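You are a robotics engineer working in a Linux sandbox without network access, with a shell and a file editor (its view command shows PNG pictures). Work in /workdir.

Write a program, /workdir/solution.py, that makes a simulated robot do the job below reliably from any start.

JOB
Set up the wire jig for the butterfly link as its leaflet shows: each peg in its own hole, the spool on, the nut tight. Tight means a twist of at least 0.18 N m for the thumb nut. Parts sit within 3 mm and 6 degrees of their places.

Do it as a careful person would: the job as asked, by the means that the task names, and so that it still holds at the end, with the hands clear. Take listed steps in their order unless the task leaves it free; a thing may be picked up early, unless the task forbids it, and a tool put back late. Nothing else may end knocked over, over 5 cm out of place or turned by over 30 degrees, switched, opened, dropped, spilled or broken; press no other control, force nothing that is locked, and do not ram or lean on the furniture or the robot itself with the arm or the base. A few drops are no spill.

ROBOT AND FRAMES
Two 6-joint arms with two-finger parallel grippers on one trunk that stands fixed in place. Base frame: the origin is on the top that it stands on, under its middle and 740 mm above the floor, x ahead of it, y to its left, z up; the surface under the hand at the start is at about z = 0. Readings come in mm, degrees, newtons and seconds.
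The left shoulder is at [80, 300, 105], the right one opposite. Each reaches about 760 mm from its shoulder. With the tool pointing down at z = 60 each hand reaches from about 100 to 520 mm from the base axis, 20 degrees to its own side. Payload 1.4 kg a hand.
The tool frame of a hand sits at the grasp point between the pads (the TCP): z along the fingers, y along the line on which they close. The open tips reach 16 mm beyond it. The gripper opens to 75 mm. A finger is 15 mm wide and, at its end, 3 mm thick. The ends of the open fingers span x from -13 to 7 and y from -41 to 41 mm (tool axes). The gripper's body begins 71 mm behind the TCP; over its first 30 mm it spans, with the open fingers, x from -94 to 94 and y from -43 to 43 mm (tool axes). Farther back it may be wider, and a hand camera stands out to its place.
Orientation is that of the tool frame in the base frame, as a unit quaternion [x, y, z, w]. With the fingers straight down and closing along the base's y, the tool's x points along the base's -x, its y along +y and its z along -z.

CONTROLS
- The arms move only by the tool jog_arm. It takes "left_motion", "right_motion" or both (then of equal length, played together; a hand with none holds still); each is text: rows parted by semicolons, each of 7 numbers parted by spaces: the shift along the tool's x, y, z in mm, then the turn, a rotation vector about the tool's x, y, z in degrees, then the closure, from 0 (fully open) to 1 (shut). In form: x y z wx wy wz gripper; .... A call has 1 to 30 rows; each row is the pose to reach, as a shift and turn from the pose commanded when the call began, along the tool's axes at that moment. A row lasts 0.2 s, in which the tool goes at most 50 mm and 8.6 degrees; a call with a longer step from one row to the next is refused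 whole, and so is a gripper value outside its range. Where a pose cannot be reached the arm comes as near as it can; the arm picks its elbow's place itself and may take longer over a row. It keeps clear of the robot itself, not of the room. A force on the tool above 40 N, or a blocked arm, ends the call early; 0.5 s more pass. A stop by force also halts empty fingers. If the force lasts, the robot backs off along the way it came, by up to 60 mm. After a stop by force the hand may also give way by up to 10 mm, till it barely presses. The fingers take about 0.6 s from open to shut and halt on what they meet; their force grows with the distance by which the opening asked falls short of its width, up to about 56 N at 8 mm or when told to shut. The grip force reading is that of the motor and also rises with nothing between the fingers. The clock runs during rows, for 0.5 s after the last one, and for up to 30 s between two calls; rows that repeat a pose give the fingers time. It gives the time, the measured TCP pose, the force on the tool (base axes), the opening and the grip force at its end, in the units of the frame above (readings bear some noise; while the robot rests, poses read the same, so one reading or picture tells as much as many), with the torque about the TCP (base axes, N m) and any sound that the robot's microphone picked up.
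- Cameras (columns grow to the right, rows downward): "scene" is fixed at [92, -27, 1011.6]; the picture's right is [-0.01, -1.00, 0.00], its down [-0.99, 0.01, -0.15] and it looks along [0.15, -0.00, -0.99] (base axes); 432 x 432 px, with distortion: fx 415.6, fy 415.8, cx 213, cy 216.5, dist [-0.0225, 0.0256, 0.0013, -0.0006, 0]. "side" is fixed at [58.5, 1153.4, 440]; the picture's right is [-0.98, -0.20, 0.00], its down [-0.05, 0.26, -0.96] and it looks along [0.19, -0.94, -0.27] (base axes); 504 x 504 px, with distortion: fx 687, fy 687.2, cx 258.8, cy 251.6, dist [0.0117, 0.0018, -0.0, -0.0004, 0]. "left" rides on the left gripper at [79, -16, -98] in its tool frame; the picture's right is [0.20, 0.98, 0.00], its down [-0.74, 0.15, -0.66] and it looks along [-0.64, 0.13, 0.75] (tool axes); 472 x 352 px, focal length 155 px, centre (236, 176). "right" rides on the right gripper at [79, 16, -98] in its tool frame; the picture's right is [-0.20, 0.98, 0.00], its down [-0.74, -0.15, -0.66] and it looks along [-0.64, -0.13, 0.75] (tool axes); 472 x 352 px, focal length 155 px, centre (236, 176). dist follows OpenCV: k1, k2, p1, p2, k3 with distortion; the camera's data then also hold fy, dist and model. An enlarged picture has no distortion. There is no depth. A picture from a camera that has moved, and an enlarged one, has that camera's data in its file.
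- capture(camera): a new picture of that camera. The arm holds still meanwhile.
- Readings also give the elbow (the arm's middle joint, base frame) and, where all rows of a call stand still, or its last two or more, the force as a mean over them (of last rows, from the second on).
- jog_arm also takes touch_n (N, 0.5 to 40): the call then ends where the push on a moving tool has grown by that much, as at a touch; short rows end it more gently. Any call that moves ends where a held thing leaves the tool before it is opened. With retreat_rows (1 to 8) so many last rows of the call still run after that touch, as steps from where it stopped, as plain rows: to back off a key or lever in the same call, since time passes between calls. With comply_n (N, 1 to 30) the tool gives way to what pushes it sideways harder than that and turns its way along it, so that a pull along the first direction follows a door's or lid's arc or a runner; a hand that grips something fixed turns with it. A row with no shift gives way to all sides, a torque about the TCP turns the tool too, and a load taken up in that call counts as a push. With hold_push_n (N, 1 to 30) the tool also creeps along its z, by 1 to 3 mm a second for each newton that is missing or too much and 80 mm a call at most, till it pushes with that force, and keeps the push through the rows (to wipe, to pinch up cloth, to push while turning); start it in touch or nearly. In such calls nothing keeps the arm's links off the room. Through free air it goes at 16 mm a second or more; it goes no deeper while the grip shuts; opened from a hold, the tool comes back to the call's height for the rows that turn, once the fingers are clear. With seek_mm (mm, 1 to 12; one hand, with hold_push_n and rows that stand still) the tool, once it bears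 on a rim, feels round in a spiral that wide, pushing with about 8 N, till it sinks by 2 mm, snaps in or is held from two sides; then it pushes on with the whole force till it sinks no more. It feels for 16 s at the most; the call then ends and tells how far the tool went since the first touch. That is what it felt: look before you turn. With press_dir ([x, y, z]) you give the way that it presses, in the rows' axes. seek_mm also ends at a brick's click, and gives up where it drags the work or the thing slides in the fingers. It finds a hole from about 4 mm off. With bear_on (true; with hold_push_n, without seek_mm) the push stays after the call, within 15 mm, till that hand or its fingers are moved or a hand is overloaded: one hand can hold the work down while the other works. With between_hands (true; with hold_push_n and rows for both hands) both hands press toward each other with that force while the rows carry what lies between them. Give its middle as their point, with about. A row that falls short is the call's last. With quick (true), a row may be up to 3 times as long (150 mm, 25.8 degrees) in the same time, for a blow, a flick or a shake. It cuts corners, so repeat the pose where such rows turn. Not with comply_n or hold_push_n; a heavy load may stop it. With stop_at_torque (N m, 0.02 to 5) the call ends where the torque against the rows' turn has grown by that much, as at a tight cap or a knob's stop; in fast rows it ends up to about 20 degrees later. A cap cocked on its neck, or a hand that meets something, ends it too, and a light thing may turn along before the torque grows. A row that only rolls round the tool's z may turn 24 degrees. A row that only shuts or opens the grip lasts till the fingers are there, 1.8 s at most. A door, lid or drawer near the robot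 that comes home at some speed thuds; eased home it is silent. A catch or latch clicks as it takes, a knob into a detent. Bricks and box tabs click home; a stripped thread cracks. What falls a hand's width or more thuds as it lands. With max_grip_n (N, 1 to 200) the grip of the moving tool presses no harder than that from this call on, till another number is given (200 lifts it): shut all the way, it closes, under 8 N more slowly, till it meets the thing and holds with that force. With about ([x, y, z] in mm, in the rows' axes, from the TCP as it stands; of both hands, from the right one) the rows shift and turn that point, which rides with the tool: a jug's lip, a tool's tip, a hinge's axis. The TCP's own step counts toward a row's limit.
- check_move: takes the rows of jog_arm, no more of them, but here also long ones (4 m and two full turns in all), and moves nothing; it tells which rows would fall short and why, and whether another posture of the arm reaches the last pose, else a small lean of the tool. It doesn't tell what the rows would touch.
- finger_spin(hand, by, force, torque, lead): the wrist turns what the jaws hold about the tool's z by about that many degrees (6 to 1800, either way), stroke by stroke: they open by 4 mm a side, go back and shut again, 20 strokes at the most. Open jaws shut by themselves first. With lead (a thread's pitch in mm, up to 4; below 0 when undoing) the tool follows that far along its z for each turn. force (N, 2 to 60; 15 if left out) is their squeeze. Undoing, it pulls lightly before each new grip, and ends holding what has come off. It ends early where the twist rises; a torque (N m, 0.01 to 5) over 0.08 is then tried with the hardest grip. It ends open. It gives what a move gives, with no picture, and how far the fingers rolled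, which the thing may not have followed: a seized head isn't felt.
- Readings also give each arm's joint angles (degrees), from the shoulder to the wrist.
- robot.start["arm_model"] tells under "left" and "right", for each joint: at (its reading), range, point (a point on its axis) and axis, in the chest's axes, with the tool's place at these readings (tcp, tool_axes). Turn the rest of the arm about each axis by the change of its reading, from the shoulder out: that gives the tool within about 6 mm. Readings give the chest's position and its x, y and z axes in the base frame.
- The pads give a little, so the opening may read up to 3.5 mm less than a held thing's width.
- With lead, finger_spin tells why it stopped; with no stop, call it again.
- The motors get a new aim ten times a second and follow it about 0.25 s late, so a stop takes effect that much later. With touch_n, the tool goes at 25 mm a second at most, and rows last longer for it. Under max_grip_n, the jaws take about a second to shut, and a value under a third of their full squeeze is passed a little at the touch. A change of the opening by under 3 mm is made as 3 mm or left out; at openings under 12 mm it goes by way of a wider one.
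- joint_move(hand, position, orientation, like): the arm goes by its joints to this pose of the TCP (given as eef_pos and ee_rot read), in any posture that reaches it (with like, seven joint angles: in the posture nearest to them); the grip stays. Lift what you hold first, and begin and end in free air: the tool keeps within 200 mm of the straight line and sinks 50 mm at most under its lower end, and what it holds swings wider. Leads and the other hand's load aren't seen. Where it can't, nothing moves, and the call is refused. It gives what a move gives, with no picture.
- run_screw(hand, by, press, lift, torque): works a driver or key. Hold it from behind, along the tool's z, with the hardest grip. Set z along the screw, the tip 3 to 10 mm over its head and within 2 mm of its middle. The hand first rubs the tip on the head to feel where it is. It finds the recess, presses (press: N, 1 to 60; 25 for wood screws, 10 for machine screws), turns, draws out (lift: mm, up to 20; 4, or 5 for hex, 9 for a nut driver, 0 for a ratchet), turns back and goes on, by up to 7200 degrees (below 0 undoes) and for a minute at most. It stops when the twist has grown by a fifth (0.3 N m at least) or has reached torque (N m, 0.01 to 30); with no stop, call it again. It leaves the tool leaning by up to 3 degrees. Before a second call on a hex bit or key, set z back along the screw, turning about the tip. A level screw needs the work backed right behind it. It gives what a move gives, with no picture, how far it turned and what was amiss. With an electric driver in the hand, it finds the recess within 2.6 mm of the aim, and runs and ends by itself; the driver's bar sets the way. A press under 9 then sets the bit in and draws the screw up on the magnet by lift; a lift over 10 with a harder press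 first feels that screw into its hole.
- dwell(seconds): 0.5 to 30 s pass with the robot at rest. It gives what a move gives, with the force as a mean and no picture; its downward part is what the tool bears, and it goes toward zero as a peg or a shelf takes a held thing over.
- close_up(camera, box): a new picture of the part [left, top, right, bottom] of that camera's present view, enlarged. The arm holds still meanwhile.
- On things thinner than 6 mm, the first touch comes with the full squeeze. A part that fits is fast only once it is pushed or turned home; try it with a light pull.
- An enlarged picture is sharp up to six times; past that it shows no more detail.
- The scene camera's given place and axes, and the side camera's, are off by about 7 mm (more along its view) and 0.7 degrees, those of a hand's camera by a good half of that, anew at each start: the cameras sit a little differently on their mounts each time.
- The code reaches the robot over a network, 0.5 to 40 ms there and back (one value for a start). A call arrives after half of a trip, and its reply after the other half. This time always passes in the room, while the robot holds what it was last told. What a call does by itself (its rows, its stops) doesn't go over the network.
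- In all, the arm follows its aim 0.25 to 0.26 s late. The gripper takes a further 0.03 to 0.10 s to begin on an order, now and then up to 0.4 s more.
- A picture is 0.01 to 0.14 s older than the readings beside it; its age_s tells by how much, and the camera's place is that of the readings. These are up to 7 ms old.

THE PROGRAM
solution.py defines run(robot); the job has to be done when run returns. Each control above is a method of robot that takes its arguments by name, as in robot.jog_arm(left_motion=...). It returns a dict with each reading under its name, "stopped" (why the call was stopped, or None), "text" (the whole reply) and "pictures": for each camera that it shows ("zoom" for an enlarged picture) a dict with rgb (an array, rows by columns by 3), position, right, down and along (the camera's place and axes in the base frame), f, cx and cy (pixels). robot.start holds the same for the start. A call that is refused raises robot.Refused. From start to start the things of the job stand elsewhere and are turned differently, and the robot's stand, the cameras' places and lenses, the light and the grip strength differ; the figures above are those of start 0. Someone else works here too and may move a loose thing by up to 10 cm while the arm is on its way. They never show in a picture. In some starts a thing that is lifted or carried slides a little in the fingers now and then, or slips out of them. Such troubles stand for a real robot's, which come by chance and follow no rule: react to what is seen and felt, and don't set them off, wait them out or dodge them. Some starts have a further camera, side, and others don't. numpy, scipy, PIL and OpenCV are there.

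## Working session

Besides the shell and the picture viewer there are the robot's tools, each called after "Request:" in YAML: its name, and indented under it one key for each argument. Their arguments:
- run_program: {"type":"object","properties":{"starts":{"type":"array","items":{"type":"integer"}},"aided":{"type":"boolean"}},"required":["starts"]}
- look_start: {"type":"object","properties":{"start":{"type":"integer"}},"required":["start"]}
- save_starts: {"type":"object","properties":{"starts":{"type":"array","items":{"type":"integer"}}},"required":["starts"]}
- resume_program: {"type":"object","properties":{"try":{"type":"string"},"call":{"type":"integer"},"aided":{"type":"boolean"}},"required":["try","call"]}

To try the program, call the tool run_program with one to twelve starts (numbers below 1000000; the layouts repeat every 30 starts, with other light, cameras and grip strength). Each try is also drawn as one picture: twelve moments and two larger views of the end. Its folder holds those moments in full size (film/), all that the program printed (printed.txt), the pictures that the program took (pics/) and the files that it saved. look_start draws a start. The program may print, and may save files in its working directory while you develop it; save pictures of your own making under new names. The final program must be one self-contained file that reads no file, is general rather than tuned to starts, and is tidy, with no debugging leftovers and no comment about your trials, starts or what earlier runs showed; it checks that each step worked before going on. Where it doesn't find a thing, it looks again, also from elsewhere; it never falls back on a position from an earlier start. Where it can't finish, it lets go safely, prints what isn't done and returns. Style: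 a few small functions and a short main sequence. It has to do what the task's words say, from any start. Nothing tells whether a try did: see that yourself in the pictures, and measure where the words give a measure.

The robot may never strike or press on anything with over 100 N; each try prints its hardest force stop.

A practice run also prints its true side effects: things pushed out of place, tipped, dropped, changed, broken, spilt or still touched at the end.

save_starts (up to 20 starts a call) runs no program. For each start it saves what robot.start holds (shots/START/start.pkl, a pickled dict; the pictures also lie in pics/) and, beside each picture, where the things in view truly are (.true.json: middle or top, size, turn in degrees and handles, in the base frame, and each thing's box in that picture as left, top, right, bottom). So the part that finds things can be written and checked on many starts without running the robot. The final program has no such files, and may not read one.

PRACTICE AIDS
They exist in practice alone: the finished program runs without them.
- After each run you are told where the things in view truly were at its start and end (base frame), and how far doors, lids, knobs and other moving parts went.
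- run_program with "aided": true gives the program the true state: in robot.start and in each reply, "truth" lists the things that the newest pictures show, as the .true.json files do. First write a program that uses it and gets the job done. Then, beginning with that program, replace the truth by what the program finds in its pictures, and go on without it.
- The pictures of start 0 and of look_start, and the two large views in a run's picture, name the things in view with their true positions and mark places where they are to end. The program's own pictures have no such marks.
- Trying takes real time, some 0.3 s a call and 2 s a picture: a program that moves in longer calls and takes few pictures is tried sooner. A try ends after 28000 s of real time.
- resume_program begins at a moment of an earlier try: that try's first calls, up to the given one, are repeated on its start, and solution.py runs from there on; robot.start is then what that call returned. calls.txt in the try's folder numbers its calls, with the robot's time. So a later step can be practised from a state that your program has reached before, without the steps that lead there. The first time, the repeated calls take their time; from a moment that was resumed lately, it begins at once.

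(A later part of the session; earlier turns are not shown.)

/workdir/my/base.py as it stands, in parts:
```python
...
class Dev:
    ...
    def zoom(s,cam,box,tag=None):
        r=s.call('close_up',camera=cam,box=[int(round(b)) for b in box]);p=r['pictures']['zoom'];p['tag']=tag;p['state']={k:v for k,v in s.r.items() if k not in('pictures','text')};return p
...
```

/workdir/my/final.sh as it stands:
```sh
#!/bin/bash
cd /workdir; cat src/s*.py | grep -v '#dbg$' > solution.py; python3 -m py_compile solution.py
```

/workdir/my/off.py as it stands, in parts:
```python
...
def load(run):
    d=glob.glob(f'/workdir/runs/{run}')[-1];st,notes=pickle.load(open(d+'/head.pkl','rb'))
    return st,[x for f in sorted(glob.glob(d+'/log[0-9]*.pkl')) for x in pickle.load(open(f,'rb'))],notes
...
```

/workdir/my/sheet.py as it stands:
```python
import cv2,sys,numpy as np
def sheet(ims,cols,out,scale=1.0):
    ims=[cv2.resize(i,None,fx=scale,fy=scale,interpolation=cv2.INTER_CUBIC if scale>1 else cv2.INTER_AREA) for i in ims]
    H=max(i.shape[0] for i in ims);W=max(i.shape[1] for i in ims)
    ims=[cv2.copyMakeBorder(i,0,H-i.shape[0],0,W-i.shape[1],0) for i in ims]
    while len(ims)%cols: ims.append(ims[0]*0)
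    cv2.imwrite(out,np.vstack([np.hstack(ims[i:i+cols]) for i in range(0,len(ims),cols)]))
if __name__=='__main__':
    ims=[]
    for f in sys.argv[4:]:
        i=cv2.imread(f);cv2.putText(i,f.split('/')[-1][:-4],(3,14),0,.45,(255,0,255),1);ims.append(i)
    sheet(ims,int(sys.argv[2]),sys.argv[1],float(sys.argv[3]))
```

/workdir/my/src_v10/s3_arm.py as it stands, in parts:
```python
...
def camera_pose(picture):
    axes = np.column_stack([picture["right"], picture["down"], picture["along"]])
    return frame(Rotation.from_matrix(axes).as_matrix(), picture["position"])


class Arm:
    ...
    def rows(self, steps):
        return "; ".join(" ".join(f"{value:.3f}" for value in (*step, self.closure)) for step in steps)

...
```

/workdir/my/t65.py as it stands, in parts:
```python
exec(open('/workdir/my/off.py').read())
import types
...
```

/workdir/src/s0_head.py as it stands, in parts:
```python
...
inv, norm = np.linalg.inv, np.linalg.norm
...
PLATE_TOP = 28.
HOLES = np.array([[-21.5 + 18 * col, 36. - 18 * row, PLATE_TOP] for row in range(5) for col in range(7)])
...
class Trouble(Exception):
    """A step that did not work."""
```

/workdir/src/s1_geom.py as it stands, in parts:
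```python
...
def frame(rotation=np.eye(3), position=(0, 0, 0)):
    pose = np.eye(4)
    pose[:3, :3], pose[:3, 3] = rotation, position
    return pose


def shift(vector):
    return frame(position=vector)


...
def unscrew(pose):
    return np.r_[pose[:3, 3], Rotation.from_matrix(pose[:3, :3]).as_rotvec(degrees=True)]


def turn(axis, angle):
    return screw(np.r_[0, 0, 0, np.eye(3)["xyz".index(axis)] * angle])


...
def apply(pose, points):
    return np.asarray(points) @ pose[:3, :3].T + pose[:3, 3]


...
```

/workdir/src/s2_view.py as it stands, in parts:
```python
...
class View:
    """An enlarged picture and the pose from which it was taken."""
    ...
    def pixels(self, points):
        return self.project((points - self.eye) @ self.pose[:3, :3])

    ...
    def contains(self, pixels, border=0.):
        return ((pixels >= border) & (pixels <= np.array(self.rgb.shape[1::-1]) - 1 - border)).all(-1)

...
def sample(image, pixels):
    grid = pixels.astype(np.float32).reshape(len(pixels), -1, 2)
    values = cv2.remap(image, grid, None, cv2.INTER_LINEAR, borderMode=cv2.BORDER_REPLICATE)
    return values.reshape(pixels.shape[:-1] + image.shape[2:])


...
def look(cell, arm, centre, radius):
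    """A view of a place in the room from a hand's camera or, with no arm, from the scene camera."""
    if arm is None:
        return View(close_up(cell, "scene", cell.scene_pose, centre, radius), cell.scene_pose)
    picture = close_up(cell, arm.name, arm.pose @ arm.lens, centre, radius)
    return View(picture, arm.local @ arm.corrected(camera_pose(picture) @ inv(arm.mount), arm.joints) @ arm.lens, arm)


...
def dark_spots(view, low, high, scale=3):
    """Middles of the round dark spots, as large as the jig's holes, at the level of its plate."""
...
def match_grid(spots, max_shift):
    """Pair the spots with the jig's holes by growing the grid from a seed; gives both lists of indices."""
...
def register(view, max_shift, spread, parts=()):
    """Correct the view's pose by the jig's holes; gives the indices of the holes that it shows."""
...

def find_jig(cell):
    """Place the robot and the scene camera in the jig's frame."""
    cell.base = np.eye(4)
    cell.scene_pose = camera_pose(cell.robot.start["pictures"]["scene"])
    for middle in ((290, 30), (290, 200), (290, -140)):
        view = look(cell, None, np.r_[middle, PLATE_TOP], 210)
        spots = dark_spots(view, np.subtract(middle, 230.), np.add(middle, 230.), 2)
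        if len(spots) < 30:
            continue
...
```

Request:
run_program:
  starts: [1010,1011,1012,1013,1014,1015,1016,1017,1018,1019]

```text
start 1010: the program ran to its end; ended at 1026 s after 737 calls; force stops 0; side effects: none; picture: runs/034_start1010/film.png
truly, at the start (base frame, mm): small blue peg middle [281.0, -267.0, 15.0], turned 178.0 degrees; small blue peg middle [157.0, -151.0, 15.0], turned 106.0 degrees; small blue peg middle [469.0, 42.0, 25.0], turned -94.0 degrees; small blue peg middle [231.0, 21.0, 25.0], turned 179.0 degrees; medium red peg middle [490.0, -24.0, 25.0], turned -179.0 degrees; medium red peg middle [411.0, -289.0, 15.0], turned 17.0 degrees; large yellow peg middle [164.0, -233.0, 15.0], turned 117.0 degrees; large yellow peg middle [393.0, -206.0, 25.0], turned 162.0 degrees; copper wire spool middle [453.0, 122.0, 25.0], turned -138.0 degrees; brake collar middle [418.0, 244.0, 15.0], turned 161.0 degrees; thumb nut middle [293.0, 248.0, 17.0], turned -140.0 degrees; short white ring cone middle [601.0, -436.0, 28.0], turned -101.0 degrees; green project board middle [364.0, -8.0, 13.0], turned -101.0 degrees; tall white ring cone middle [639.0, -398.0, 40.0], turned -101.0 degrees; teal t-shirt middle [256.0, -539.0, 36.0], its own corners (two of the hem, then the upper outer ends) [[245.0, -618.0, 5.0], [251.0, -545.0, 5.0], [362.0, -510.0, 5.0], [170.0, -578.0, 5.0]], the middle of its top edge [295.0, -461.0, 9.0], 20% lying open; white basket middle [265.0, -544.0, 43.0], turned -11.0 degrees
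truly, at the end (base frame, mm): small blue peg middle [282.0, -72.0, 32.0], turned 133.0 degrees; small blue peg middle [310.0, -23.0, 32.0], turned 103.0 degrees; small blue peg middle [303.0, 33.0, 32.0], turned -109.0 degrees; small blue peg middle [346.0, -30.0, 32.0], turned -150.0 degrees; medium red peg middle [272.0, -34.0, 32.0], turned -88.0 degrees; medium red peg middle [279.0, 2.0, 32.0], turned 44.0 degrees; large yellow peg middle [335.0, 8.0, 32.0], turned 87.0 degrees; large yellow peg middle [321.0, -62.0, 32.0], turned 160.0 degrees; copper wire spool middle [331.0, 80.0, 43.0], turned 130.0 degrees; brake collar middle [331.0, 80.0, 62.0], turned -162.0 degrees; thumb nut middle [331.0, 80.0, 74.0], turned -142.0 degrees; teal t-shirt middle [256.0, -539.0, 36.0], its own corners (two of the hem, then the upper outer ends) [[245.0, -618.0, 5.0], [251.0, -545.0, 5.0], [362.0, -510.0, 5.0], [170.0, -578.0, 5.0]], the middle of its top edge [295.0, -461.0, 9.0], 20% lying open; white basket middle [265.0, -544.0, 43.0], turned -11.0 degrees

start 1011: the program ran to its end; ended at 1272 s after 888 calls; force stops 0; side effects: none; picture: runs/034_start1011/film.png
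truly, at the start (base frame, mm): small blue peg middle [165.0, 73.0, 15.0], turned -128.0 degrees; small blue peg middle [250.0, -196.0, 15.0], turned -51.0 degrees; small blue peg middle [452.0, -105.0, 25.0], turned -115.0 degrees; small blue peg middle [154.0, -44.0, 15.0], turned -27.0 degrees; medium red peg middle [366.0, -13.0, 25.0], turned 175.0 degrees; medium red peg middle [365.0, -241.0, 10.0], turned -2.0 degrees; large yellow peg middle [183.0, -155.0, 23.0], turned 79.0 degrees; large yellow peg middle [404.0, -42.0, 25.0], turned -135.0 degrees; copper wire spool middle [430.0, 272.0, 25.0], turned -13.0 degrees; brake collar middle [315.0, 240.0, 15.0], turned 56.0 degrees; thumb nut middle [220.0, 263.0, 17.0], turned 140.0 degrees; short white ring cone middle [601.0, -343.0, 28.0], turned -97.0 degrees; teal t-shirt middle [264.0, -468.0, 36.0], its own corners (two of the hem, then the upper outer ends) [[258.0, -548.0, 5.0], [259.0, -475.0, 5.0], [368.0, -432.0, 5.0], [181.0, -513.0, 5.0]], the middle of its top edge [297.0, -388.0, 9.0], 20% lying open; white basket middle [273.0, -473.0, 43.0], turned -7.0 degrees; wire jig middle [287.0, 82.0, 46.0], turned -97.0 degrees; tall white ring cone middle [637.0, -302.0, 40.0], turned -97.0 degrees
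truly, at the end (base frame, mm): small blue peg middle [283.0, 51.0, 32.0], turned -110.0 degrees; small blue peg middle [259.0, -1.0, 32.0], turned -82.0 degrees; small blue peg middle [272.0, 106.0, 32.0], turned -85.0 degrees; small blue peg middle [319.0, 46.0, 32.0], turned 44.0 degrees; medium red peg middle [250.0, 73.0, 32.0], turned -139.0 degrees; medium red peg middle [245.0, 37.0, 32.0], turned 37.0 degrees; large yellow peg middle [297.0, 12.0, 32.0], turned -3.0 degrees; large yellow peg middle [306.0, 84.0, 32.0], turned -121.0 degrees; copper wire spool middle [296.0, 155.0, 43.0], turned -63.0 degrees; brake collar middle [297.0, 154.0, 62.0], turned 88.0 degrees; thumb nut middle [297.0, 155.0, 74.0], turned 134.0 degrees; teal t-shirt middle [264.0, -468.0, 36.0], its own corners (two of the hem, then the upper outer ends) [[258.0, -548.0, 5.0], [259.0, -475.0, 5.0], [368.0, -432.0, 5.0], [181.0, -513.0, 5.0]], the middle of its top edge [297.0, -388.0, 9.0], 20% lying open; white basket middle [273.0, -473.0, 43.0], turned -7.0 degrees; wire jig middle [287.0, 83.0, 46.0], turned -97.0 degrees
Trying again: stopped in row 5 (left hand): the held thing left the tool; the commanded pose is now the measured one.
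Trying again: stopped in row 5 (left hand): the held thing left the tool; the commanded pose is now the measured one.

start 1012: the program ran to its end; ended at 969 s after 693 calls; force stops 0; side effects: none; picture: runs/034_start1012/film.png
truly, at the start (base frame, mm): small blue peg middle [205.0, 89.0, 15.0], turned 163.0 degrees; small blue peg middle [236.0, -140.0, 25.0], turned 31.0 degrees; small blue peg middle [468.0, -72.0, 25.0], turned 68.0 degrees; small blue peg middle [166.0, -131.0, 15.0], turned -66.0 degrees; medium red peg middle [421.0, -133.0, 25.0], turned -88.0 degrees; medium red peg middle [407.0, -247.0, 25.0], turned 108.0 degrees; large yellow peg middle [248.0, -252.0, 15.0], turned 118.0 degrees; large yellow peg middle [477.0, -30.0, 25.0], turned 119.0 degrees; copper wire spool middle [444.0, 171.0, 25.0], turned 69.0 degrees; brake collar middle [250.0, 176.0, 15.0], turned -48.0 degrees; thumb nut middle [300.0, 304.0, 7.0], turned 81.0 degrees; short white ring cone middle [622.0, -400.0, 28.0], turned -97.0 degrees; teal t-shirt middle [283.0, -524.0, 36.0], its own corners (two of the hem, then the upper outer ends) [[277.0, -603.0, 5.0], [279.0, -530.0, 5.0], [387.0, -488.0, 5.0], [200.0, -568.0, 5.0]], the middle of its top edge [317.0, -443.0, 9.0], 20% lying open; white basket middle [292.0, -528.0, 43.0], turned -7.0 degrees; tall white ring cone middle [657.0, -359.0, 40.0], turned -97.0 degrees; wire jig middle [309.0, 27.0, 46.0], turned -97.0 degrees
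truly, at the end (base frame, mm): small blue peg middle [306.0, -5.0, 32.0], turned 110.0 degrees; small blue peg middle [281.0, -56.0, 32.0], turned 92.0 degrees; small blue peg middle [295.0, 51.0, 32.0], turned 83.0 degrees; small blue peg middle [342.0, -10.0, 32.0], turned 24.0 degrees; medium red peg middle [267.0, -18.0, 32.0], turned 18.0 degrees; medium red peg middle [272.0, 18.0, 32.0], turned -164.0 degrees; large yellow peg middle [328.0, 28.0, 32.0], turned 86.0 degrees; large yellow peg middle [319.0, -43.0, 32.0], turned 134.0 degrees; copper wire spool middle [320.0, 99.0, 43.0], turned 73.0 degrees; brake collar middle [320.0, 99.0, 62.0], turned -15.0 degrees; thumb nut middle [320.0, 99.0, 74.0], turned 12.0 degrees; teal t-shirt middle [283.0, -524.0, 36.0], its own corners (two of the hem, then the upper outer ends) [[277.0, -603.0, 5.0], [279.0, -530.0, 5.0], [387.0, -488.0, 5.0], [200.0, -568.0, 5.0]], the middle of its top edge [317.0, -443.0, 9.0], 20% lying open; white basket middle [292.0, -528.0, 43.0], turned -7.0 degrees

start 1013: the program ran to its end; ended at 2054 s after 1437 calls; force stops 0; side effects: none; picture: runs/034_start1013/film.png
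truly, at the start (base frame, mm): small blue peg middle [116.0, -23.0, 15.0], turned -125.0 degrees; small blue peg middle [149.0, -79.0, 25.0], turned -34.0 degrees; small blue peg middle [361.0, -57.0, 25.0], turned 88.0 degrees; small blue peg middle [205.0, -237.0, 15.0], turned 72.0 degrees; medium red peg middle [310.0, 163.0, 25.0], turned 171.0 degrees; medium red peg middle [354.0, -202.0, 15.0], turned -3.0 degrees; large yellow peg middle [142.0, -240.0, 15.0], turned 1.0 degrees; large yellow peg middle [413.0, 12.0, 25.0], turned -178.0 degrees; copper wire spool middle [398.0, 244.0, 25.0], turned 152.0 degrees; brake collar middle [254.0, 228.0, 15.0], turned 158.0 degrees; thumb nut middle [160.0, 222.0, 17.0], turned 132.0 degrees; short white ring cone middle [585.0, -312.0, 28.0], turned -91.0 degrees; teal t-shirt middle [262.0, -473.0, 36.0], its own corners (two of the hem, then the upper outer ends) [[265.0, -552.0, 5.0], [259.0, -480.0, 5.0], [362.0, -426.0, 5.0], [184.0, -526.0, 5.0]], the middle of its top edge [287.0, -389.0, 9.0], 20% lying open; tall white ring cone middle [616.0, -268.0, 40.0], turned -91.0 degrees; short brown ring cone middle [598.0, 378.0, 28.0], turned -91.0 degrees; white basket middle [272.0, -476.0, 43.0], turned -1.0 degrees
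truly, at the end (base frame, mm): small blue peg middle [226.0, 45.0, 32.0], turned -111.0 degrees; small blue peg middle [243.0, -10.0, 32.0], turned -25.0 degrees; small blue peg middle [191.0, 45.0, 32.0], turned 118.0 degrees; small blue peg middle [245.0, 98.0, 32.0], turned 134.0 degrees; medium red peg middle [262.0, 26.0, 32.0], turned 156.0 degrees; medium red peg middle [263.0, 62.0, 32.0], turned 43.0 degrees; large yellow peg middle [209.0, 81.0, 32.0], turned 78.0 degrees; large yellow peg middle [207.0, 9.0, 32.0], turned 167.0 degrees; copper wire spool middle [222.0, -53.0, 38.0], turned 117.0 degrees; brake collar middle [254.0, 228.0, 15.0], turned 158.0 degrees; thumb nut middle [160.0, 222.0, 17.0], turned 132.0 degrees; teal t-shirt middle [262.0, -473.0, 36.0], its own corners (two of the hem, then the upper outer ends) [[265.0, -552.0, 5.0], [259.0, -480.0, 5.0], [362.0, -426.0, 5.0], [184.0, -526.0, 5.0]], the middle of its top edge [287.0, -389.0, 9.0], 20% lying open; white basket middle [272.0, -476.0, 43.0], turned -1.0 degrees; wire jig middle [227.0, 77.0, 46.0], turned -91.0 degrees
Trying again: no clear way for the left arm.
Trying again: no clear way for the left arm.
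Trying again: the spool is not in its place.
Trying again: the spool is not where it was.
Trying again: the spool is not where it was.
Trying again: the spool is not where it was.
Trying again: the spool is not where it was.
Trying again: the spool is not where it was.
Trying again: no clear way for the right arm.
Trying again: it is not clear how the spool lies.
Trying again: it is not clear how the spool lies.
Trying again: no spool is to be seen.
Trying again: the spool is not where it was.
Trying again: the spool is not where it was.
Trying again: the spool is not where it was.
Trying again: the spool is not where it was.
Trying again: the spool is not where it was.
Stopped: the spool could not be fitted.
Not fitted: spool, collar, nut

start 1014: the program ran to its end; ended at 1152 s after 860 calls; force stops 0; side effects: none; picture: runs/034_start1014/film.png
truly, at the start (base frame, mm): small blue peg middle [188.0, -116.0, 25.0], turned 54.0 degrees; small blue peg middle [218.0, -182.0, 25.0], turned 8.0 degrees; small blue peg middle [373.0, 61.0, 25.0], turned 36.0 degrees; small blue peg middle [187.0, -266.0, 25.0], turned 53.0 degrees; medium red peg middle [387.0, -210.0, 25.0], turned -4.0 degrees; medium red peg middle [397.0, -400.0, 10.0], turned -19.0 degrees; large yellow peg middle [203.0, -345.0, 15.0], turned 32.0 degrees; large yellow peg middle [393.0, -292.0, 25.0], turned 42.0 degrees; copper wire spool middle [366.0, 154.0, 25.0], turned -178.0 degrees; brake collar middle [290.0, 184.0, 15.0], turned -175.0 degrees; thumb nut middle [179.0, 120.0, 7.0], turned -56.0 degrees; green project board middle [330.0, -66.0, 13.0], turned -96.0 degrees; tall white ring cone middle [638.0, -431.0, 40.0], turned -96.0 degrees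; wire jig middle [282.0, -53.0, 46.0], turned -96.0 degrees; wire jig leaflet middle [600.0, -77.0, 133.0], turned -95.0 degrees; short brown ring cone middle [677.0, 214.0, 28.0], turned -96.0 degrees
truly, at the end (base frame, mm): small blue peg middle [278.0, -84.0, 32.0], turned 39.0 degrees; small blue peg middle [266.0, -28.0, 32.0], turned 109.0 degrees; small blue peg middle [255.0, -136.0, 32.0], turned 21.0 degrees; small blue peg middle [314.0, -88.0, 32.0], turned 115.0 degrees; medium red peg middle [245.0, -62.0, 32.0], turned 73.0 degrees; medium red peg middle [241.0, -98.0, 32.0], turned 12.0 degrees; large yellow peg middle [292.0, -122.0, 32.0], turned 100.0 degrees; large yellow peg middle [300.0, -50.0, 32.0], turned 56.0 degrees; copper wire spool middle [289.0, 21.0, 43.0], turned -128.0 degrees; brake collar middle [289.0, 21.0, 62.0], turned -118.0 degrees; thumb nut middle [290.0, 21.0, 74.0], turned -80.0 degrees; teal t-shirt middle [268.0, -604.0, 36.0], its own corners (two of the hem, then the upper outer ends) [[264.0, -683.0, 5.0], [264.0, -611.0, 5.0], [371.0, -566.0, 5.0], [186.0, -650.0, 5.0]], the middle of its top edge [300.0, -523.0, 9.0], 20% lying open; white basket middle [277.0, -608.0, 43.0], turned -6.0 degrees; green project board middle [331.0, -65.0, 13.0], turned -96.0 degrees

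start 1015: the program ran to its end; ended at 1105 s after 799 calls; force stops 0; side effects: none; picture: runs/034_start1015/film.png
truly, at the start (base frame, mm): small blue peg middle [185.0, -91.0, 15.0], turned 10.0 degrees; small blue peg middle [328.0, -166.0, 15.0], turned 16.0 degrees; small blue peg middle [444.0, -80.0, 25.0], turned 10.0 degrees; small blue peg middle [213.0, 98.0, 15.0], turned -74.0 degrees; medium red peg middle [455.0, -33.0, 25.0], turned 174.0 degrees; medium red peg middle [359.0, -134.0, 29.0], turned -101.0 degrees; large yellow peg middle [245.0, -164.0, 15.0], turned -101.0 degrees; large yellow peg middle [429.0, -132.0, 25.0], turned -174.0 degrees; copper wire spool middle [488.0, 154.0, 25.0], turned 163.0 degrees; brake collar middle [483.0, 351.0, 13.0], turned -37.0 degrees; thumb nut middle [345.0, 395.0, 7.0], turned 53.0 degrees; teal t-shirt middle [267.0, -428.0, 36.0], its own corners (two of the hem, then the upper outer ends) [[257.0, -506.0, 5.0], [262.0, -434.0, 5.0], [373.0, -398.0, 5.0], [181.0, -467.0, 5.0]], the middle of its top edge [306.0, -350.0, 9.0], 20% lying open; wire jig middle [327.0, 120.0, 46.0], turned -101.0 degrees; white basket middle [276.0, -432.0, 43.0], turned -11.0 degrees; short white ring cone middle [612.0, -324.0, 28.0], turned -101.0 degrees; short grey ring cone middle [591.0, -432.0, 28.0], turned -101.0 degrees
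truly, at the end (base frame, mm): small blue peg middle [356.0, 82.0, 32.0], turned -16.0 degrees; small blue peg middle [293.0, 40.0, 32.0], turned 1.0 degrees; small blue peg middle [314.0, 145.0, 32.0], turned 40.0 degrees; small blue peg middle [321.0, 89.0, 32.0], turned -71.0 degrees; medium red peg middle [289.0, 114.0, 32.0], turned -140.0 degrees; medium red peg middle [282.0, 79.0, 32.0], turned -27.0 degrees; large yellow peg middle [346.0, 121.0, 32.0], turned -87.0 degrees; large yellow peg middle [332.0, 50.0, 32.0], turned -144.0 degrees; copper wire spool middle [341.0, 192.0, 43.0], turned 66.0 degrees; brake collar middle [342.0, 193.0, 62.0], turned -161.0 degrees; thumb nut middle [341.0, 192.0, 74.0], turned -21.0 degrees; teal t-shirt middle [267.0, -428.0, 36.0], its own corners (two of the hem, then the upper outer ends) [[257.0, -506.0, 5.0], [262.0, -434.0, 5.0], [373.0, -398.0, 5.0], [181.0, -467.0, 5.0]], the middle of its top edge [306.0, -350.0, 9.0], 20% lying open; white basket middle [276.0, -432.0, 43.0], turned -11.0 degrees; wire jig middle [327.0, 121.0, 46.0], turned -101.0 degrees

start 1016: the program ran to its end; ended at 1235 s after 867 calls; force stops 0; side effects: none; picture: runs/034_start1016/film.png
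truly, at the start (base frame, mm): small blue peg middle [405.0, -363.0, 15.0], turned 141.0 degrees; small blue peg middle [159.0, -89.0, 7.0], turned 67.0 degrees; small blue peg middle [425.0, -18.0, 25.0], turned 93.0 degrees; small blue peg middle [185.0, -137.0, 15.0], turned -38.0 degrees; medium red peg middle [460.0, -99.0, 25.0], turned 69.0 degrees; medium red peg middle [458.0, -337.0, 15.0], turned -120.0 degrees; large yellow peg middle [293.0, -406.0, 13.0], turned -48.0 degrees; large yellow peg middle [469.0, -146.0, 25.0], turned 95.0 degrees; copper wire spool middle [382.0, 81.0, 25.0], turned -44.0 degrees; brake collar middle [227.0, 134.0, 15.0], turned -136.0 degrees; thumb nut middle [143.0, 113.0, 17.0], turned 52.0 degrees; short brown ring cone middle [563.0, 291.0, 28.0], turned -76.0 degrees; short beige ring cone middle [536.0, 398.0, 28.0], turned -76.0 degrees; tall brown ring cone middle [581.0, 342.0, 40.0], turned -76.0 degrees; green project board middle [333.0, -91.0, 13.0], turned -76.0 degrees; wire jig middle [282.0, -95.0, 46.0], turned -76.0 degrees
truly, at the end (base frame, mm): small blue peg middle [325.0, -118.0, 32.0], turned -129.0 degrees; small blue peg middle [286.0, -183.0, 32.0], turned -173.0 degrees; small blue peg middle [260.0, -78.0, 32.0], turned 108.0 degrees; small blue peg middle [290.0, -126.0, 32.0], turned -48.0 degrees; medium red peg middle [251.0, -117.0, 32.0], turned 39.0 degrees; medium red peg middle [260.0, -152.0, 32.0], turned 173.0 degrees; large yellow peg middle [317.0, -157.0, 32.0], turned 124.0 degrees; large yellow peg middle [300.0, -87.0, 32.0], turned 19.0 degrees; copper wire spool middle [266.0, -25.0, 43.0], turned 1.0 degrees; brake collar middle [266.0, -25.0, 62.0], turned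 -74.0 degrees; thumb nut middle [266.0, -24.0, 74.0], turned 118.0 degrees; green project board middle [333.0, -90.0, 13.0], turned -76.0 degrees; wire jig middle [283.0, -95.0, 46.0], turned -76.0 degrees; teal t-shirt middle [459.0, -618.0, 36.0], its own corners (two of the hem, then the upper outer ends) [[482.0, -693.0, 5.0], [457.0, -625.0, 5.0], [543.0, -546.0, 5.0], [397.0, -689.0, 5.0]], the middle of its top edge [461.0, -531.0, 9.0], 20% lying open; white basket middle [469.0, -618.0, 43.0], turned 14.0 degrees; short beige ring cone middle [536.0, 398.0, 28.0], turned -76.0 degrees
Trying again: the yellow peg sits badly in the fingers.

start 1017: the program ran to its end; ended at 1285 s after 943 calls; force stops 0; side effects: none; picture: runs/034_start1017/film.png
truly, at the start (base frame, mm): small blue peg middle [166.0, 57.0, 15.0], turned 171.0 degrees; small blue peg middle [228.0, -12.0, 25.0], turned 66.0 degrees; small blue peg middle [437.0, 103.0, 25.0], turned 142.0 degrees; small blue peg middle [218.0, 52.0, 25.0], turned 125.0 degrees; medium red peg middle [400.0, 173.0, 25.0], turned -159.0 degrees; medium red peg middle [365.0, -106.0, 10.0], turned -13.0 degrees; large yellow peg middle [232.0, -121.0, 15.0], turned -110.0 degrees; large yellow peg middle [472.0, -11.0, 25.0], turned -137.0 degrees; copper wire spool middle [452.0, 244.0, 25.0], turned 154.0 degrees; brake collar middle [429.0, 407.0, 15.0], turned 75.0 degrees; thumb nut middle [205.0, 394.0, 7.0], turned 6.0 degrees; teal t-shirt middle [342.0, -365.0, 36.0], its own corners (two of the hem, then the upper outer ends) [[345.0, -444.0, 5.0], [339.0, -372.0, 5.0], [442.0, -318.0, 5.0], [264.0, -418.0, 5.0]], the middle of its top edge [367.0, -281.0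, 9.0], 20% lying open; white basket middle [352.0, -368.0, 43.0], turned -1.0 degrees; wire jig middle [307.0, 185.0, 46.0], turned -91.0 degrees; green project board middle [357.0, 177.0, 13.0], turned -91.0 degrees; wire jig leaflet middle [628.0, 181.0, 133.0], turned -92.0 degrees
truly, at the end (base frame, mm): small blue peg middle [306.0, 153.0, 32.0], turned -160.0 degrees; small blue peg middle [290.0, 208.0, 32.0], turned 113.0 degrees; small blue peg middle [287.0, 99.0, 32.0], turned 127.0 degrees; small blue peg middle [342.0, 152.0, 32.0], turned -51.0 degrees; medium red peg middle [271.0, 172.0, 32.0], turned -84.0 degrees; medium red peg middle [270.0, 136.0, 32.0], turned 113.0 degrees; large yellow peg middle [325.0, 189.0, 32.0], turned -82.0 degrees; large yellow peg middle [324.0, 117.0, 32.0], turned -107.0 degrees; copper wire spool middle [309.0, 258.0, 43.0], turned 58.0 degrees; brake collar middle [309.0, 258.0, 62.0], turned 18.0 degrees; thumb nut middle [309.0, 258.0, 74.0], turned -1.0 degrees; teal t-shirt middle [342.0, -365.0, 36.0], its own corners (two of the hem, then the upper outer ends) [[345.0, -444.0, 5.0], [339.0, -372.0, 5.0], [442.0, -318.0, 5.0], [264.0, -418.0, 5.0]], the middle of its top edge [367.0, -281.0, 9.0], 20% lying open; white basket middle [352.0, -368.0, 43.0], turned -1.0 degrees; wire jig middle [307.0, 186.0, 46.0], turned -91.0 degrees; green project board middle [357.0, 177.0, 13.0], turned -91.0 degrees
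Trying again: stopped in row 1 (left hand): the held thing left the tool; the commanded pose is now the measured one.

start 1018: the program ran to its end; ended at 1228 s after 899 calls; force stops 0; side effects: none; picture: runs/034_start1018/film.png
truly, at the start (base frame, mm): small blue peg middle [297.0, -312.0, 15.0], turned -117.0 degrees; small blue peg middle [194.0, -161.0, 25.0], turned 159.0 degrees; small blue peg middle [410.0, 89.0, 25.0], turned 107.0 degrees; small blue peg middle [293.0, -273.0, 7.0], turned -139.0 degrees; medium red peg middle [402.0, -4.0, 25.0], turned 93.0 degrees; medium red peg middle [377.0, -247.0, 20.0], turned -97.0 degrees; large yellow peg middle [172.0, -223.0, 25.0], turned 117.0 degrees; large yellow peg middle [403.0, -208.0, 25.0], turned -45.0 degrees; copper wire spool middle [426.0, 212.0, 25.0], turned 149.0 degrees; brake collar middle [336.0, 294.0, 5.0], turned 169.0 degrees; thumb nut middle [200.0, 215.0, 11.0], turned 88.0 degrees; short white ring cone middle [593.0, -400.0, 28.0], turned -97.0 degrees; tall white ring cone middle [628.0, -359.0, 40.0], turned -97.0 degrees; teal t-shirt middle [256.0, -528.0, 36.0], its own corners (two of the hem, then the upper outer ends) [[251.0, -607.0, 5.0], [251.0, -534.0, 5.0], [359.0, -491.0, 5.0], [173.0, -573.0, 5.0]], the middle of its top edge [288.0, -447.0, 9.0], 20% lying open; white basket middle [264.0, -532.0, 43.0], turned -7.0 degrees; short brown ring cone middle [675.0, 285.0, 28.0], turned -97.0 degrees
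truly, at the end (base frame, mm): small blue peg middle [272.0, -9.0, 32.0], turned -53.0 degrees; small blue peg middle [308.0, -13.0, 32.0], turned -155.0 degrees; small blue peg middle [261.0, 47.0, 32.0], turned 93.0 degrees; small blue peg middle [248.0, -60.0, 32.0], turned 113.0 degrees; medium red peg middle [239.0, 13.0, 32.0], turned -140.0 degrees; medium red peg middle [235.0, -22.0, 32.0], turned -13.0 degrees; large yellow peg middle [295.0, 24.0, 32.0], turned 157.0 degrees; large yellow peg middle [286.0, -47.0, 32.0], turned -26.0 degrees; copper wire spool middle [285.0, 95.0, 43.0], turned 89.0 degrees; brake collar middle [285.0, 95.0, 62.0], turned 109.0 degrees; thumb nut middle [285.0, 95.0, 74.0], turned -154.0 degrees; teal t-shirt middle [256.0, -528.0, 36.0], its own corners (two of the hem, then the upper outer ends) [[251.0, -607.0, 5.0], [251.0, -534.0, 5.0], [359.0, -491.0, 5.0], [173.0, -573.0, 5.0]], the middle of its top edge [288.0, -447.0, 9.0], 20% lying open; white basket middle [264.0, -532.0, 43.0], turned -7.0 degrees; green project board middle [325.0, 9.0, 13.0], turned -97.0 degrees

start 1019: the program ran to its end; ended at 1063 s after 753 calls; force stops 0; side effects: none; picture: runs/034_start1019/film.png
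truly, at the start (base frame, mm): small blue peg middle [199.0, -35.0, 25.0], turned -163.0 degrees; small blue peg middle [176.0, 0.0, 15.0], turned 33.0 degrees; small blue peg middle [430.0, -127.0, 25.0], turned 41.0 degrees; small blue peg middle [233.0, -146.0, 25.0], turned 118.0 degrees; medium red peg middle [457.0, -70.0, 25.0], turned -11.0 degrees; medium red peg middle [384.0, -175.0, 29.0], turned -82.0 degrees; large yellow peg middle [280.0, -277.0, 15.0], turned -90.0 degrees; large yellow peg middle [421.0, 1.0, 25.0], turned -12.0 degrees; copper wire spool middle [362.0, 108.0, 25.0], turned -171.0 degrees; brake collar middle [247.0, 320.0, 9.0], turned 150.0 degrees; thumb nut middle [137.0, 203.0, 7.0], turned -49.0 degrees; teal t-shirt middle [393.0, -483.0, 36.0], its own corners (two of the hem, then the upper outer ends) [[409.0, -561.0, 5.0], [391.0, -491.0, 5.0], [484.0, -421.0, 5.0], [325.0, -548.0, 5.0]], the middle of its top edge [404.0, -397.0, 9.0], 20% lying open; white basket middle [403.0, -485.0, 43.0], turned 8.0 degrees; short brown ring cone middle [590.0, 410.0, 28.0], turned -82.0 degrees; wire jig leaflet middle [579.0, 121.0, 133.0], turned -84.0 degrees; tall brown ring cone middle [613.0, 459.0, 40.0], turned -82.0 degrees
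truly, at the end (base frame, mm): small blue peg middle [276.0, 23.0, 32.0], turned -146.0 degrees; small blue peg middle [311.0, 28.0, 32.0], turned 63.0 degrees; small blue peg middle [251.0, 74.0, 32.0], turned 86.0 degrees; small blue peg middle [265.0, -34.0, 32.0], turned 130.0 degrees; medium red peg middle [243.0, 0.0, 32.0], turned 19.0 degrees; medium red peg middle [238.0, 36.0, 32.0], turned 57.0 degrees; large yellow peg middle [299.0, -11.0, 32.0], turned 26.0 degrees; large yellow peg middle [289.0, 61.0, 32.0], turned -28.0 degrees; copper wire spool middle [262.0, 126.0, 43.0], turned -149.0 degrees; brake collar middle [262.0, 126.0, 62.0], turned 58.0 degrees; thumb nut middle [262.0, 127.0, 74.0], turned -33.0 degrees; teal t-shirt middle [393.0, -483.0, 36.0], its own corners (two of the hem, then the upper outer ends) [[409.0, -561.0, 5.0], [391.0, -491.0, 5.0], [484.0, -421.0, 5.0], [325.0, -548.0, 5.0]], the middle of its top edge [404.0, -397.0, 9.0], 20% lying open; white basket middle [403.0, -485.0, 43.0], turned 8.0 degrees; wire jig middle [272.0, 55.0, 46.0], turned -82.0 degrees
```

```bash
cd /workdir && ls runs/034_start1013/pics | head -8; python3 - <<'E'
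import cv2,glob,numpy as np
f=sorted(glob.glob('/workdir/runs/034_start1013/pics/*zoom*.png'))[:2];print(f)
cv2.imwrite('/workdir/my/a.png',np.hstack([cv2.resize(cv2.imread(x),(480,480)) for x in f]))
E
```

```text
000_left.json
000_left.png
000_right.json
000_right.png
000_scene.json
000_scene.png
000_side.json
000_side.png
['/workdir/runs/034_start1013/pics/006_zoom.png', '/workdir/runs/034_start1013/pics/007_zoom.png']
```

View /workdir/my/a.png

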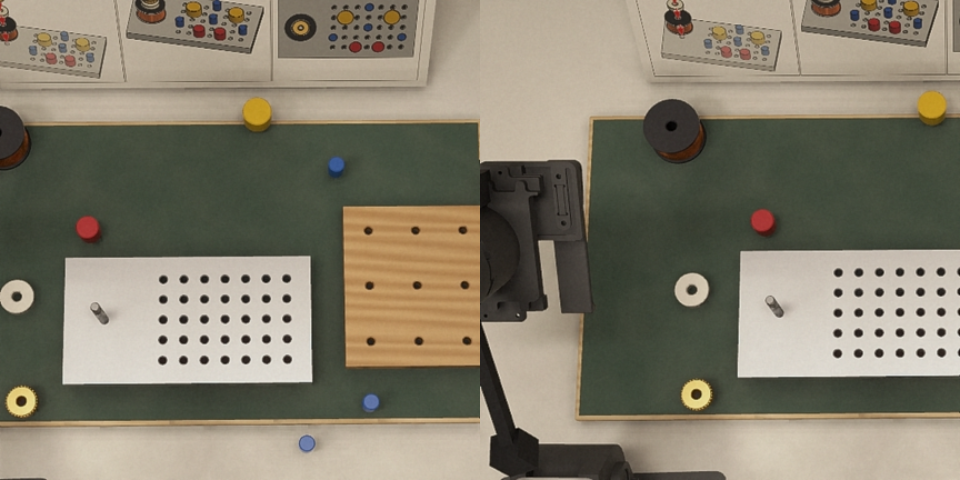

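```bash
cd /workdir && cat > my/t70.py <<'E'
exec(open('/workdir/my/off.py').read())
def pic(f):
    d=json.load(open(f+'.json'));d['rgb']=cv2.imread(f+'.png')[...,::-1];return d
for n in ('006','007'):
    p=pic(f'/workdir/runs/034_start1013/pics/{n}_zoom');view=View(p,camera_pose(p));middle=(290,30) if n=='006' else (290,200)
    spots = dark_spots(view, np.subtract(middle, 230.), np.add(middle, 230.), 2)
    gaps, near = cKDTree(spots).query(spots, 5)
    links = (spots[near] - spots[:, None])[np.abs(gaps - 18) < 1.5]
    field = np.median(spots[(np.abs(gaps - 18) < 1.5).sum(1) >= 3], axis=0)
    heading = np.degrees(np.angle(((links[:, 0] + 1j * links[:, 1]) ** 4).sum())) / 4
    print(n,len(spots),field,heading,(norm((spots-field)[:,:2],axis=1)<75).sum())
    for quarter in range(4):
        base = shift(HOLES.mean(0) * [1, 1, 0]) @ turn("z", -heading - 90 * quarter) @ shift(-field * [1, 1, 0])
        holes, chosen = match_grid(apply(base, spots), 40)
        if len(holes):
            base = shift((HOLES[holes] - apply(base, spots[chosen])).mean(0) * [1, 1, 0]) @ base
            ends = apply(inv(base), [[x, y, PLATE_TOP] for x in (-55, 122) for y in (-45, -25, 25, 45)])
            print(quarter,len(holes),sample(view.rgb, view.pixels(ends)).mean(1).round(),view.contains(view.pixels(ends)).all())
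        else: print(quarter,0)
    tree=cKDTree(spots[:,:2]);print('seeds',spots[np.argsort(tree.query(spots[:,:2],8)[0].sum(1))[:4],:2].round().tolist())
E
python3 my/t70.py
```

```text
006 75 [220.19  45.87  27.  ] -1.4954958941405612 35
0 0
1 0
2 0
3 0
seeds [[487.0, -80.0], [496.0, -91.0], [487.0, -90.0], [487.0, -70.0]]
007 42 [220.58  54.85  27.  ] -1.3878529090245757 30
0 25 [93. 94. 85. 88. 66. 65. 69. 66.] True
1 30 [191. 199. 211. 216. 187. 195. 207. 213.] False
2 25 [ 65.  69.  67.  68. 153. 145. 165. 166.] True
3 30 [214. 209. 197. 186. 216. 211. 199. 191.] False
seeds [[238.0, 46.0], [221.0, 64.0], [239.0, 63.0], [203.0, 64.0]]
```

```bash
cd /workdir && python3 - <<'E'
t=open('src/s2_view.py').read()
i=t.index('def find_jig(cell):')
t=t[:i]+'''def grid_spots(view, middle, reach):
    """The dark spots about there whose nearest neighbours lie at the holes' spacing, and the heading of their rows."""
    spots = dark_spots(view, middle[:2] - reach, middle[:2] + reach, 2)
    links = (spots - spots[:, None]) @ [1, 1j, 0]
    linked = np.abs(np.abs(links) - 18) < 1.5
    in_grid = (linked.sum(1) >= 2) & ((np.abs(links) < 15).sum(1) == 1)
    return spots[in_grid], np.degrees(np.angle((links[linked & in_grid] ** 4).sum())) / 4


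def jig_frame(view, middle):
    """The base in the jig's frame, or None. The stud's end is where the light plate goes on beyond the holes."""
    spots, heading = grid_spots(view, middle, 125)
    for quarter in range(4 if len(spots) >= 31 else 0):
        base = shift(HOLES.mean(0) * [1, 1, 0]) @ turn("z", -heading - 90 * quarter) @ shift(-spots.mean(0) * [1, 1, 0])
        holes, chosen = match_grid(apply(base, spots), 40)
        if len(holes) < 31:
            continue
        base = shift((HOLES[holes] - apply(base, spots[chosen])).mean(0) * [1, 1, 0]) @ base
        ends = view.pixels(apply(inv(base), [[[x, y, PLATE_TOP] for y in range(-45, 46, 15)] for x in (-57, 122)]))
        at_stud, beyond = np.median(sample(view.smooth, ends).mean(2), axis=1)
        note('ends', len(holes), at_stud, beyond)  #dbg
        if view.contains(ends).all() and at_stud > 1.25 * beyond:
            return base
    return None


def find_jig(cell):
    """Place the robot and the scene camera in the jig's frame."""
    for middle in np.array([[290, y, PLATE_TOP] for y in (30, 200, -140)]):
        cell.scene_pose = camera_pose(cell.robot.start["pictures"]["scene"])
        spots, _ = grid_spots(look(cell, None, middle, 210), middle, 230)
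        middle = np.median(spots, axis=0) if len(spots) else middle
        base = jig_frame(look(cell, None, middle, 170), middle)
        if base is None:
            continue
        cell.scene_pose = base @ cell.scene_pose
        view = look(cell, None, HOLES.mean(0), 90)
        if len(register(view, 8, (9, .7))) >= 25:
            cell.base, cell.scene_pose = base, view.pose
            return
    raise Trouble("the jig was not found")


'''
open('src/s2_view.py','w').write(t)
E
cat > my/t71.py <<'E'
exec(open('/workdir/my/off.py').read())
def pic(f):
    d=json.load(open(f[:-4]+'.json'));d['rgb']=cv2.imread(f)[...,::-1];return d
N=[]
def note(*a): N.append(a)
R=[]
for d in sorted(glob.glob('/workdir/runs/0[123]*')):
    if os.path.exists(d+'/log000.pkl'):
        L=[x for x in pickle.load(open(d+'/log000.pkl','rb'))[:8] if x[0]=='close_up']
        if not L or L[0][1]['camera']!='scene' or pickle.load(open(d+'/head.pkl','rb'))[0].get('time',0)>1: continue
        p=L[0][2]['pictures']['zoom']
    else:
        f=sorted(glob.glob(d+'/pics/00*zoom.png'))
        if not f: continue
        p=pic(f[0])
    v=View(p,camera_pose(p));spots,_=grid_spots(v,np.array([290.,30,28]),230);N.clear()
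    b=jig_frame(v,np.median(spots,axis=0))
    if b is None: print(os.path.basename(d),len(spots),'NONE',N);continue
    R.append([len(spots),N[-1][1],N[-1][2]/N[-1][3],unscrew(b)[5]])
R=np.array(R);print(len(R),R.min(0),R.max(0))
E
python3 my/t71.py
```

```text
010_start10 35 NONE [('ends', 35, np.float32(60.727585), np.float32(237.90137)), ('ends', 35, np.float32(237.90137), np.float32(60.727585))]
019_start10 35 NONE [('ends', 35, np.float32(61.82567), np.float32(237.0937)), ('ends', 35, np.float32(237.0937), np.float32(61.82567))]
029_start56 29 NONE []
034_start1016 36 NONE [('ends', 35, np.float32(73.09246), np.float32(254.09578)), ('ends', 35, np.float32(254.09578), np.float32(73.09246))]
034_start1017 34 NONE [('ends', 34, np.float32(66.759514), np.float32(143.8655)), ('ends', 34, np.float32(143.8655), np.float32(66.759514))]
102 [35.   35.    2.44 49.71] [ 36.    35.     4.   102.98]
```

```bash
cd /workdir && my/final.sh && grep -c "note(\|#dbg" solution.py; cp solution.py my/final_v2.py; cp -r src my/src_v11
```

```text
0
```

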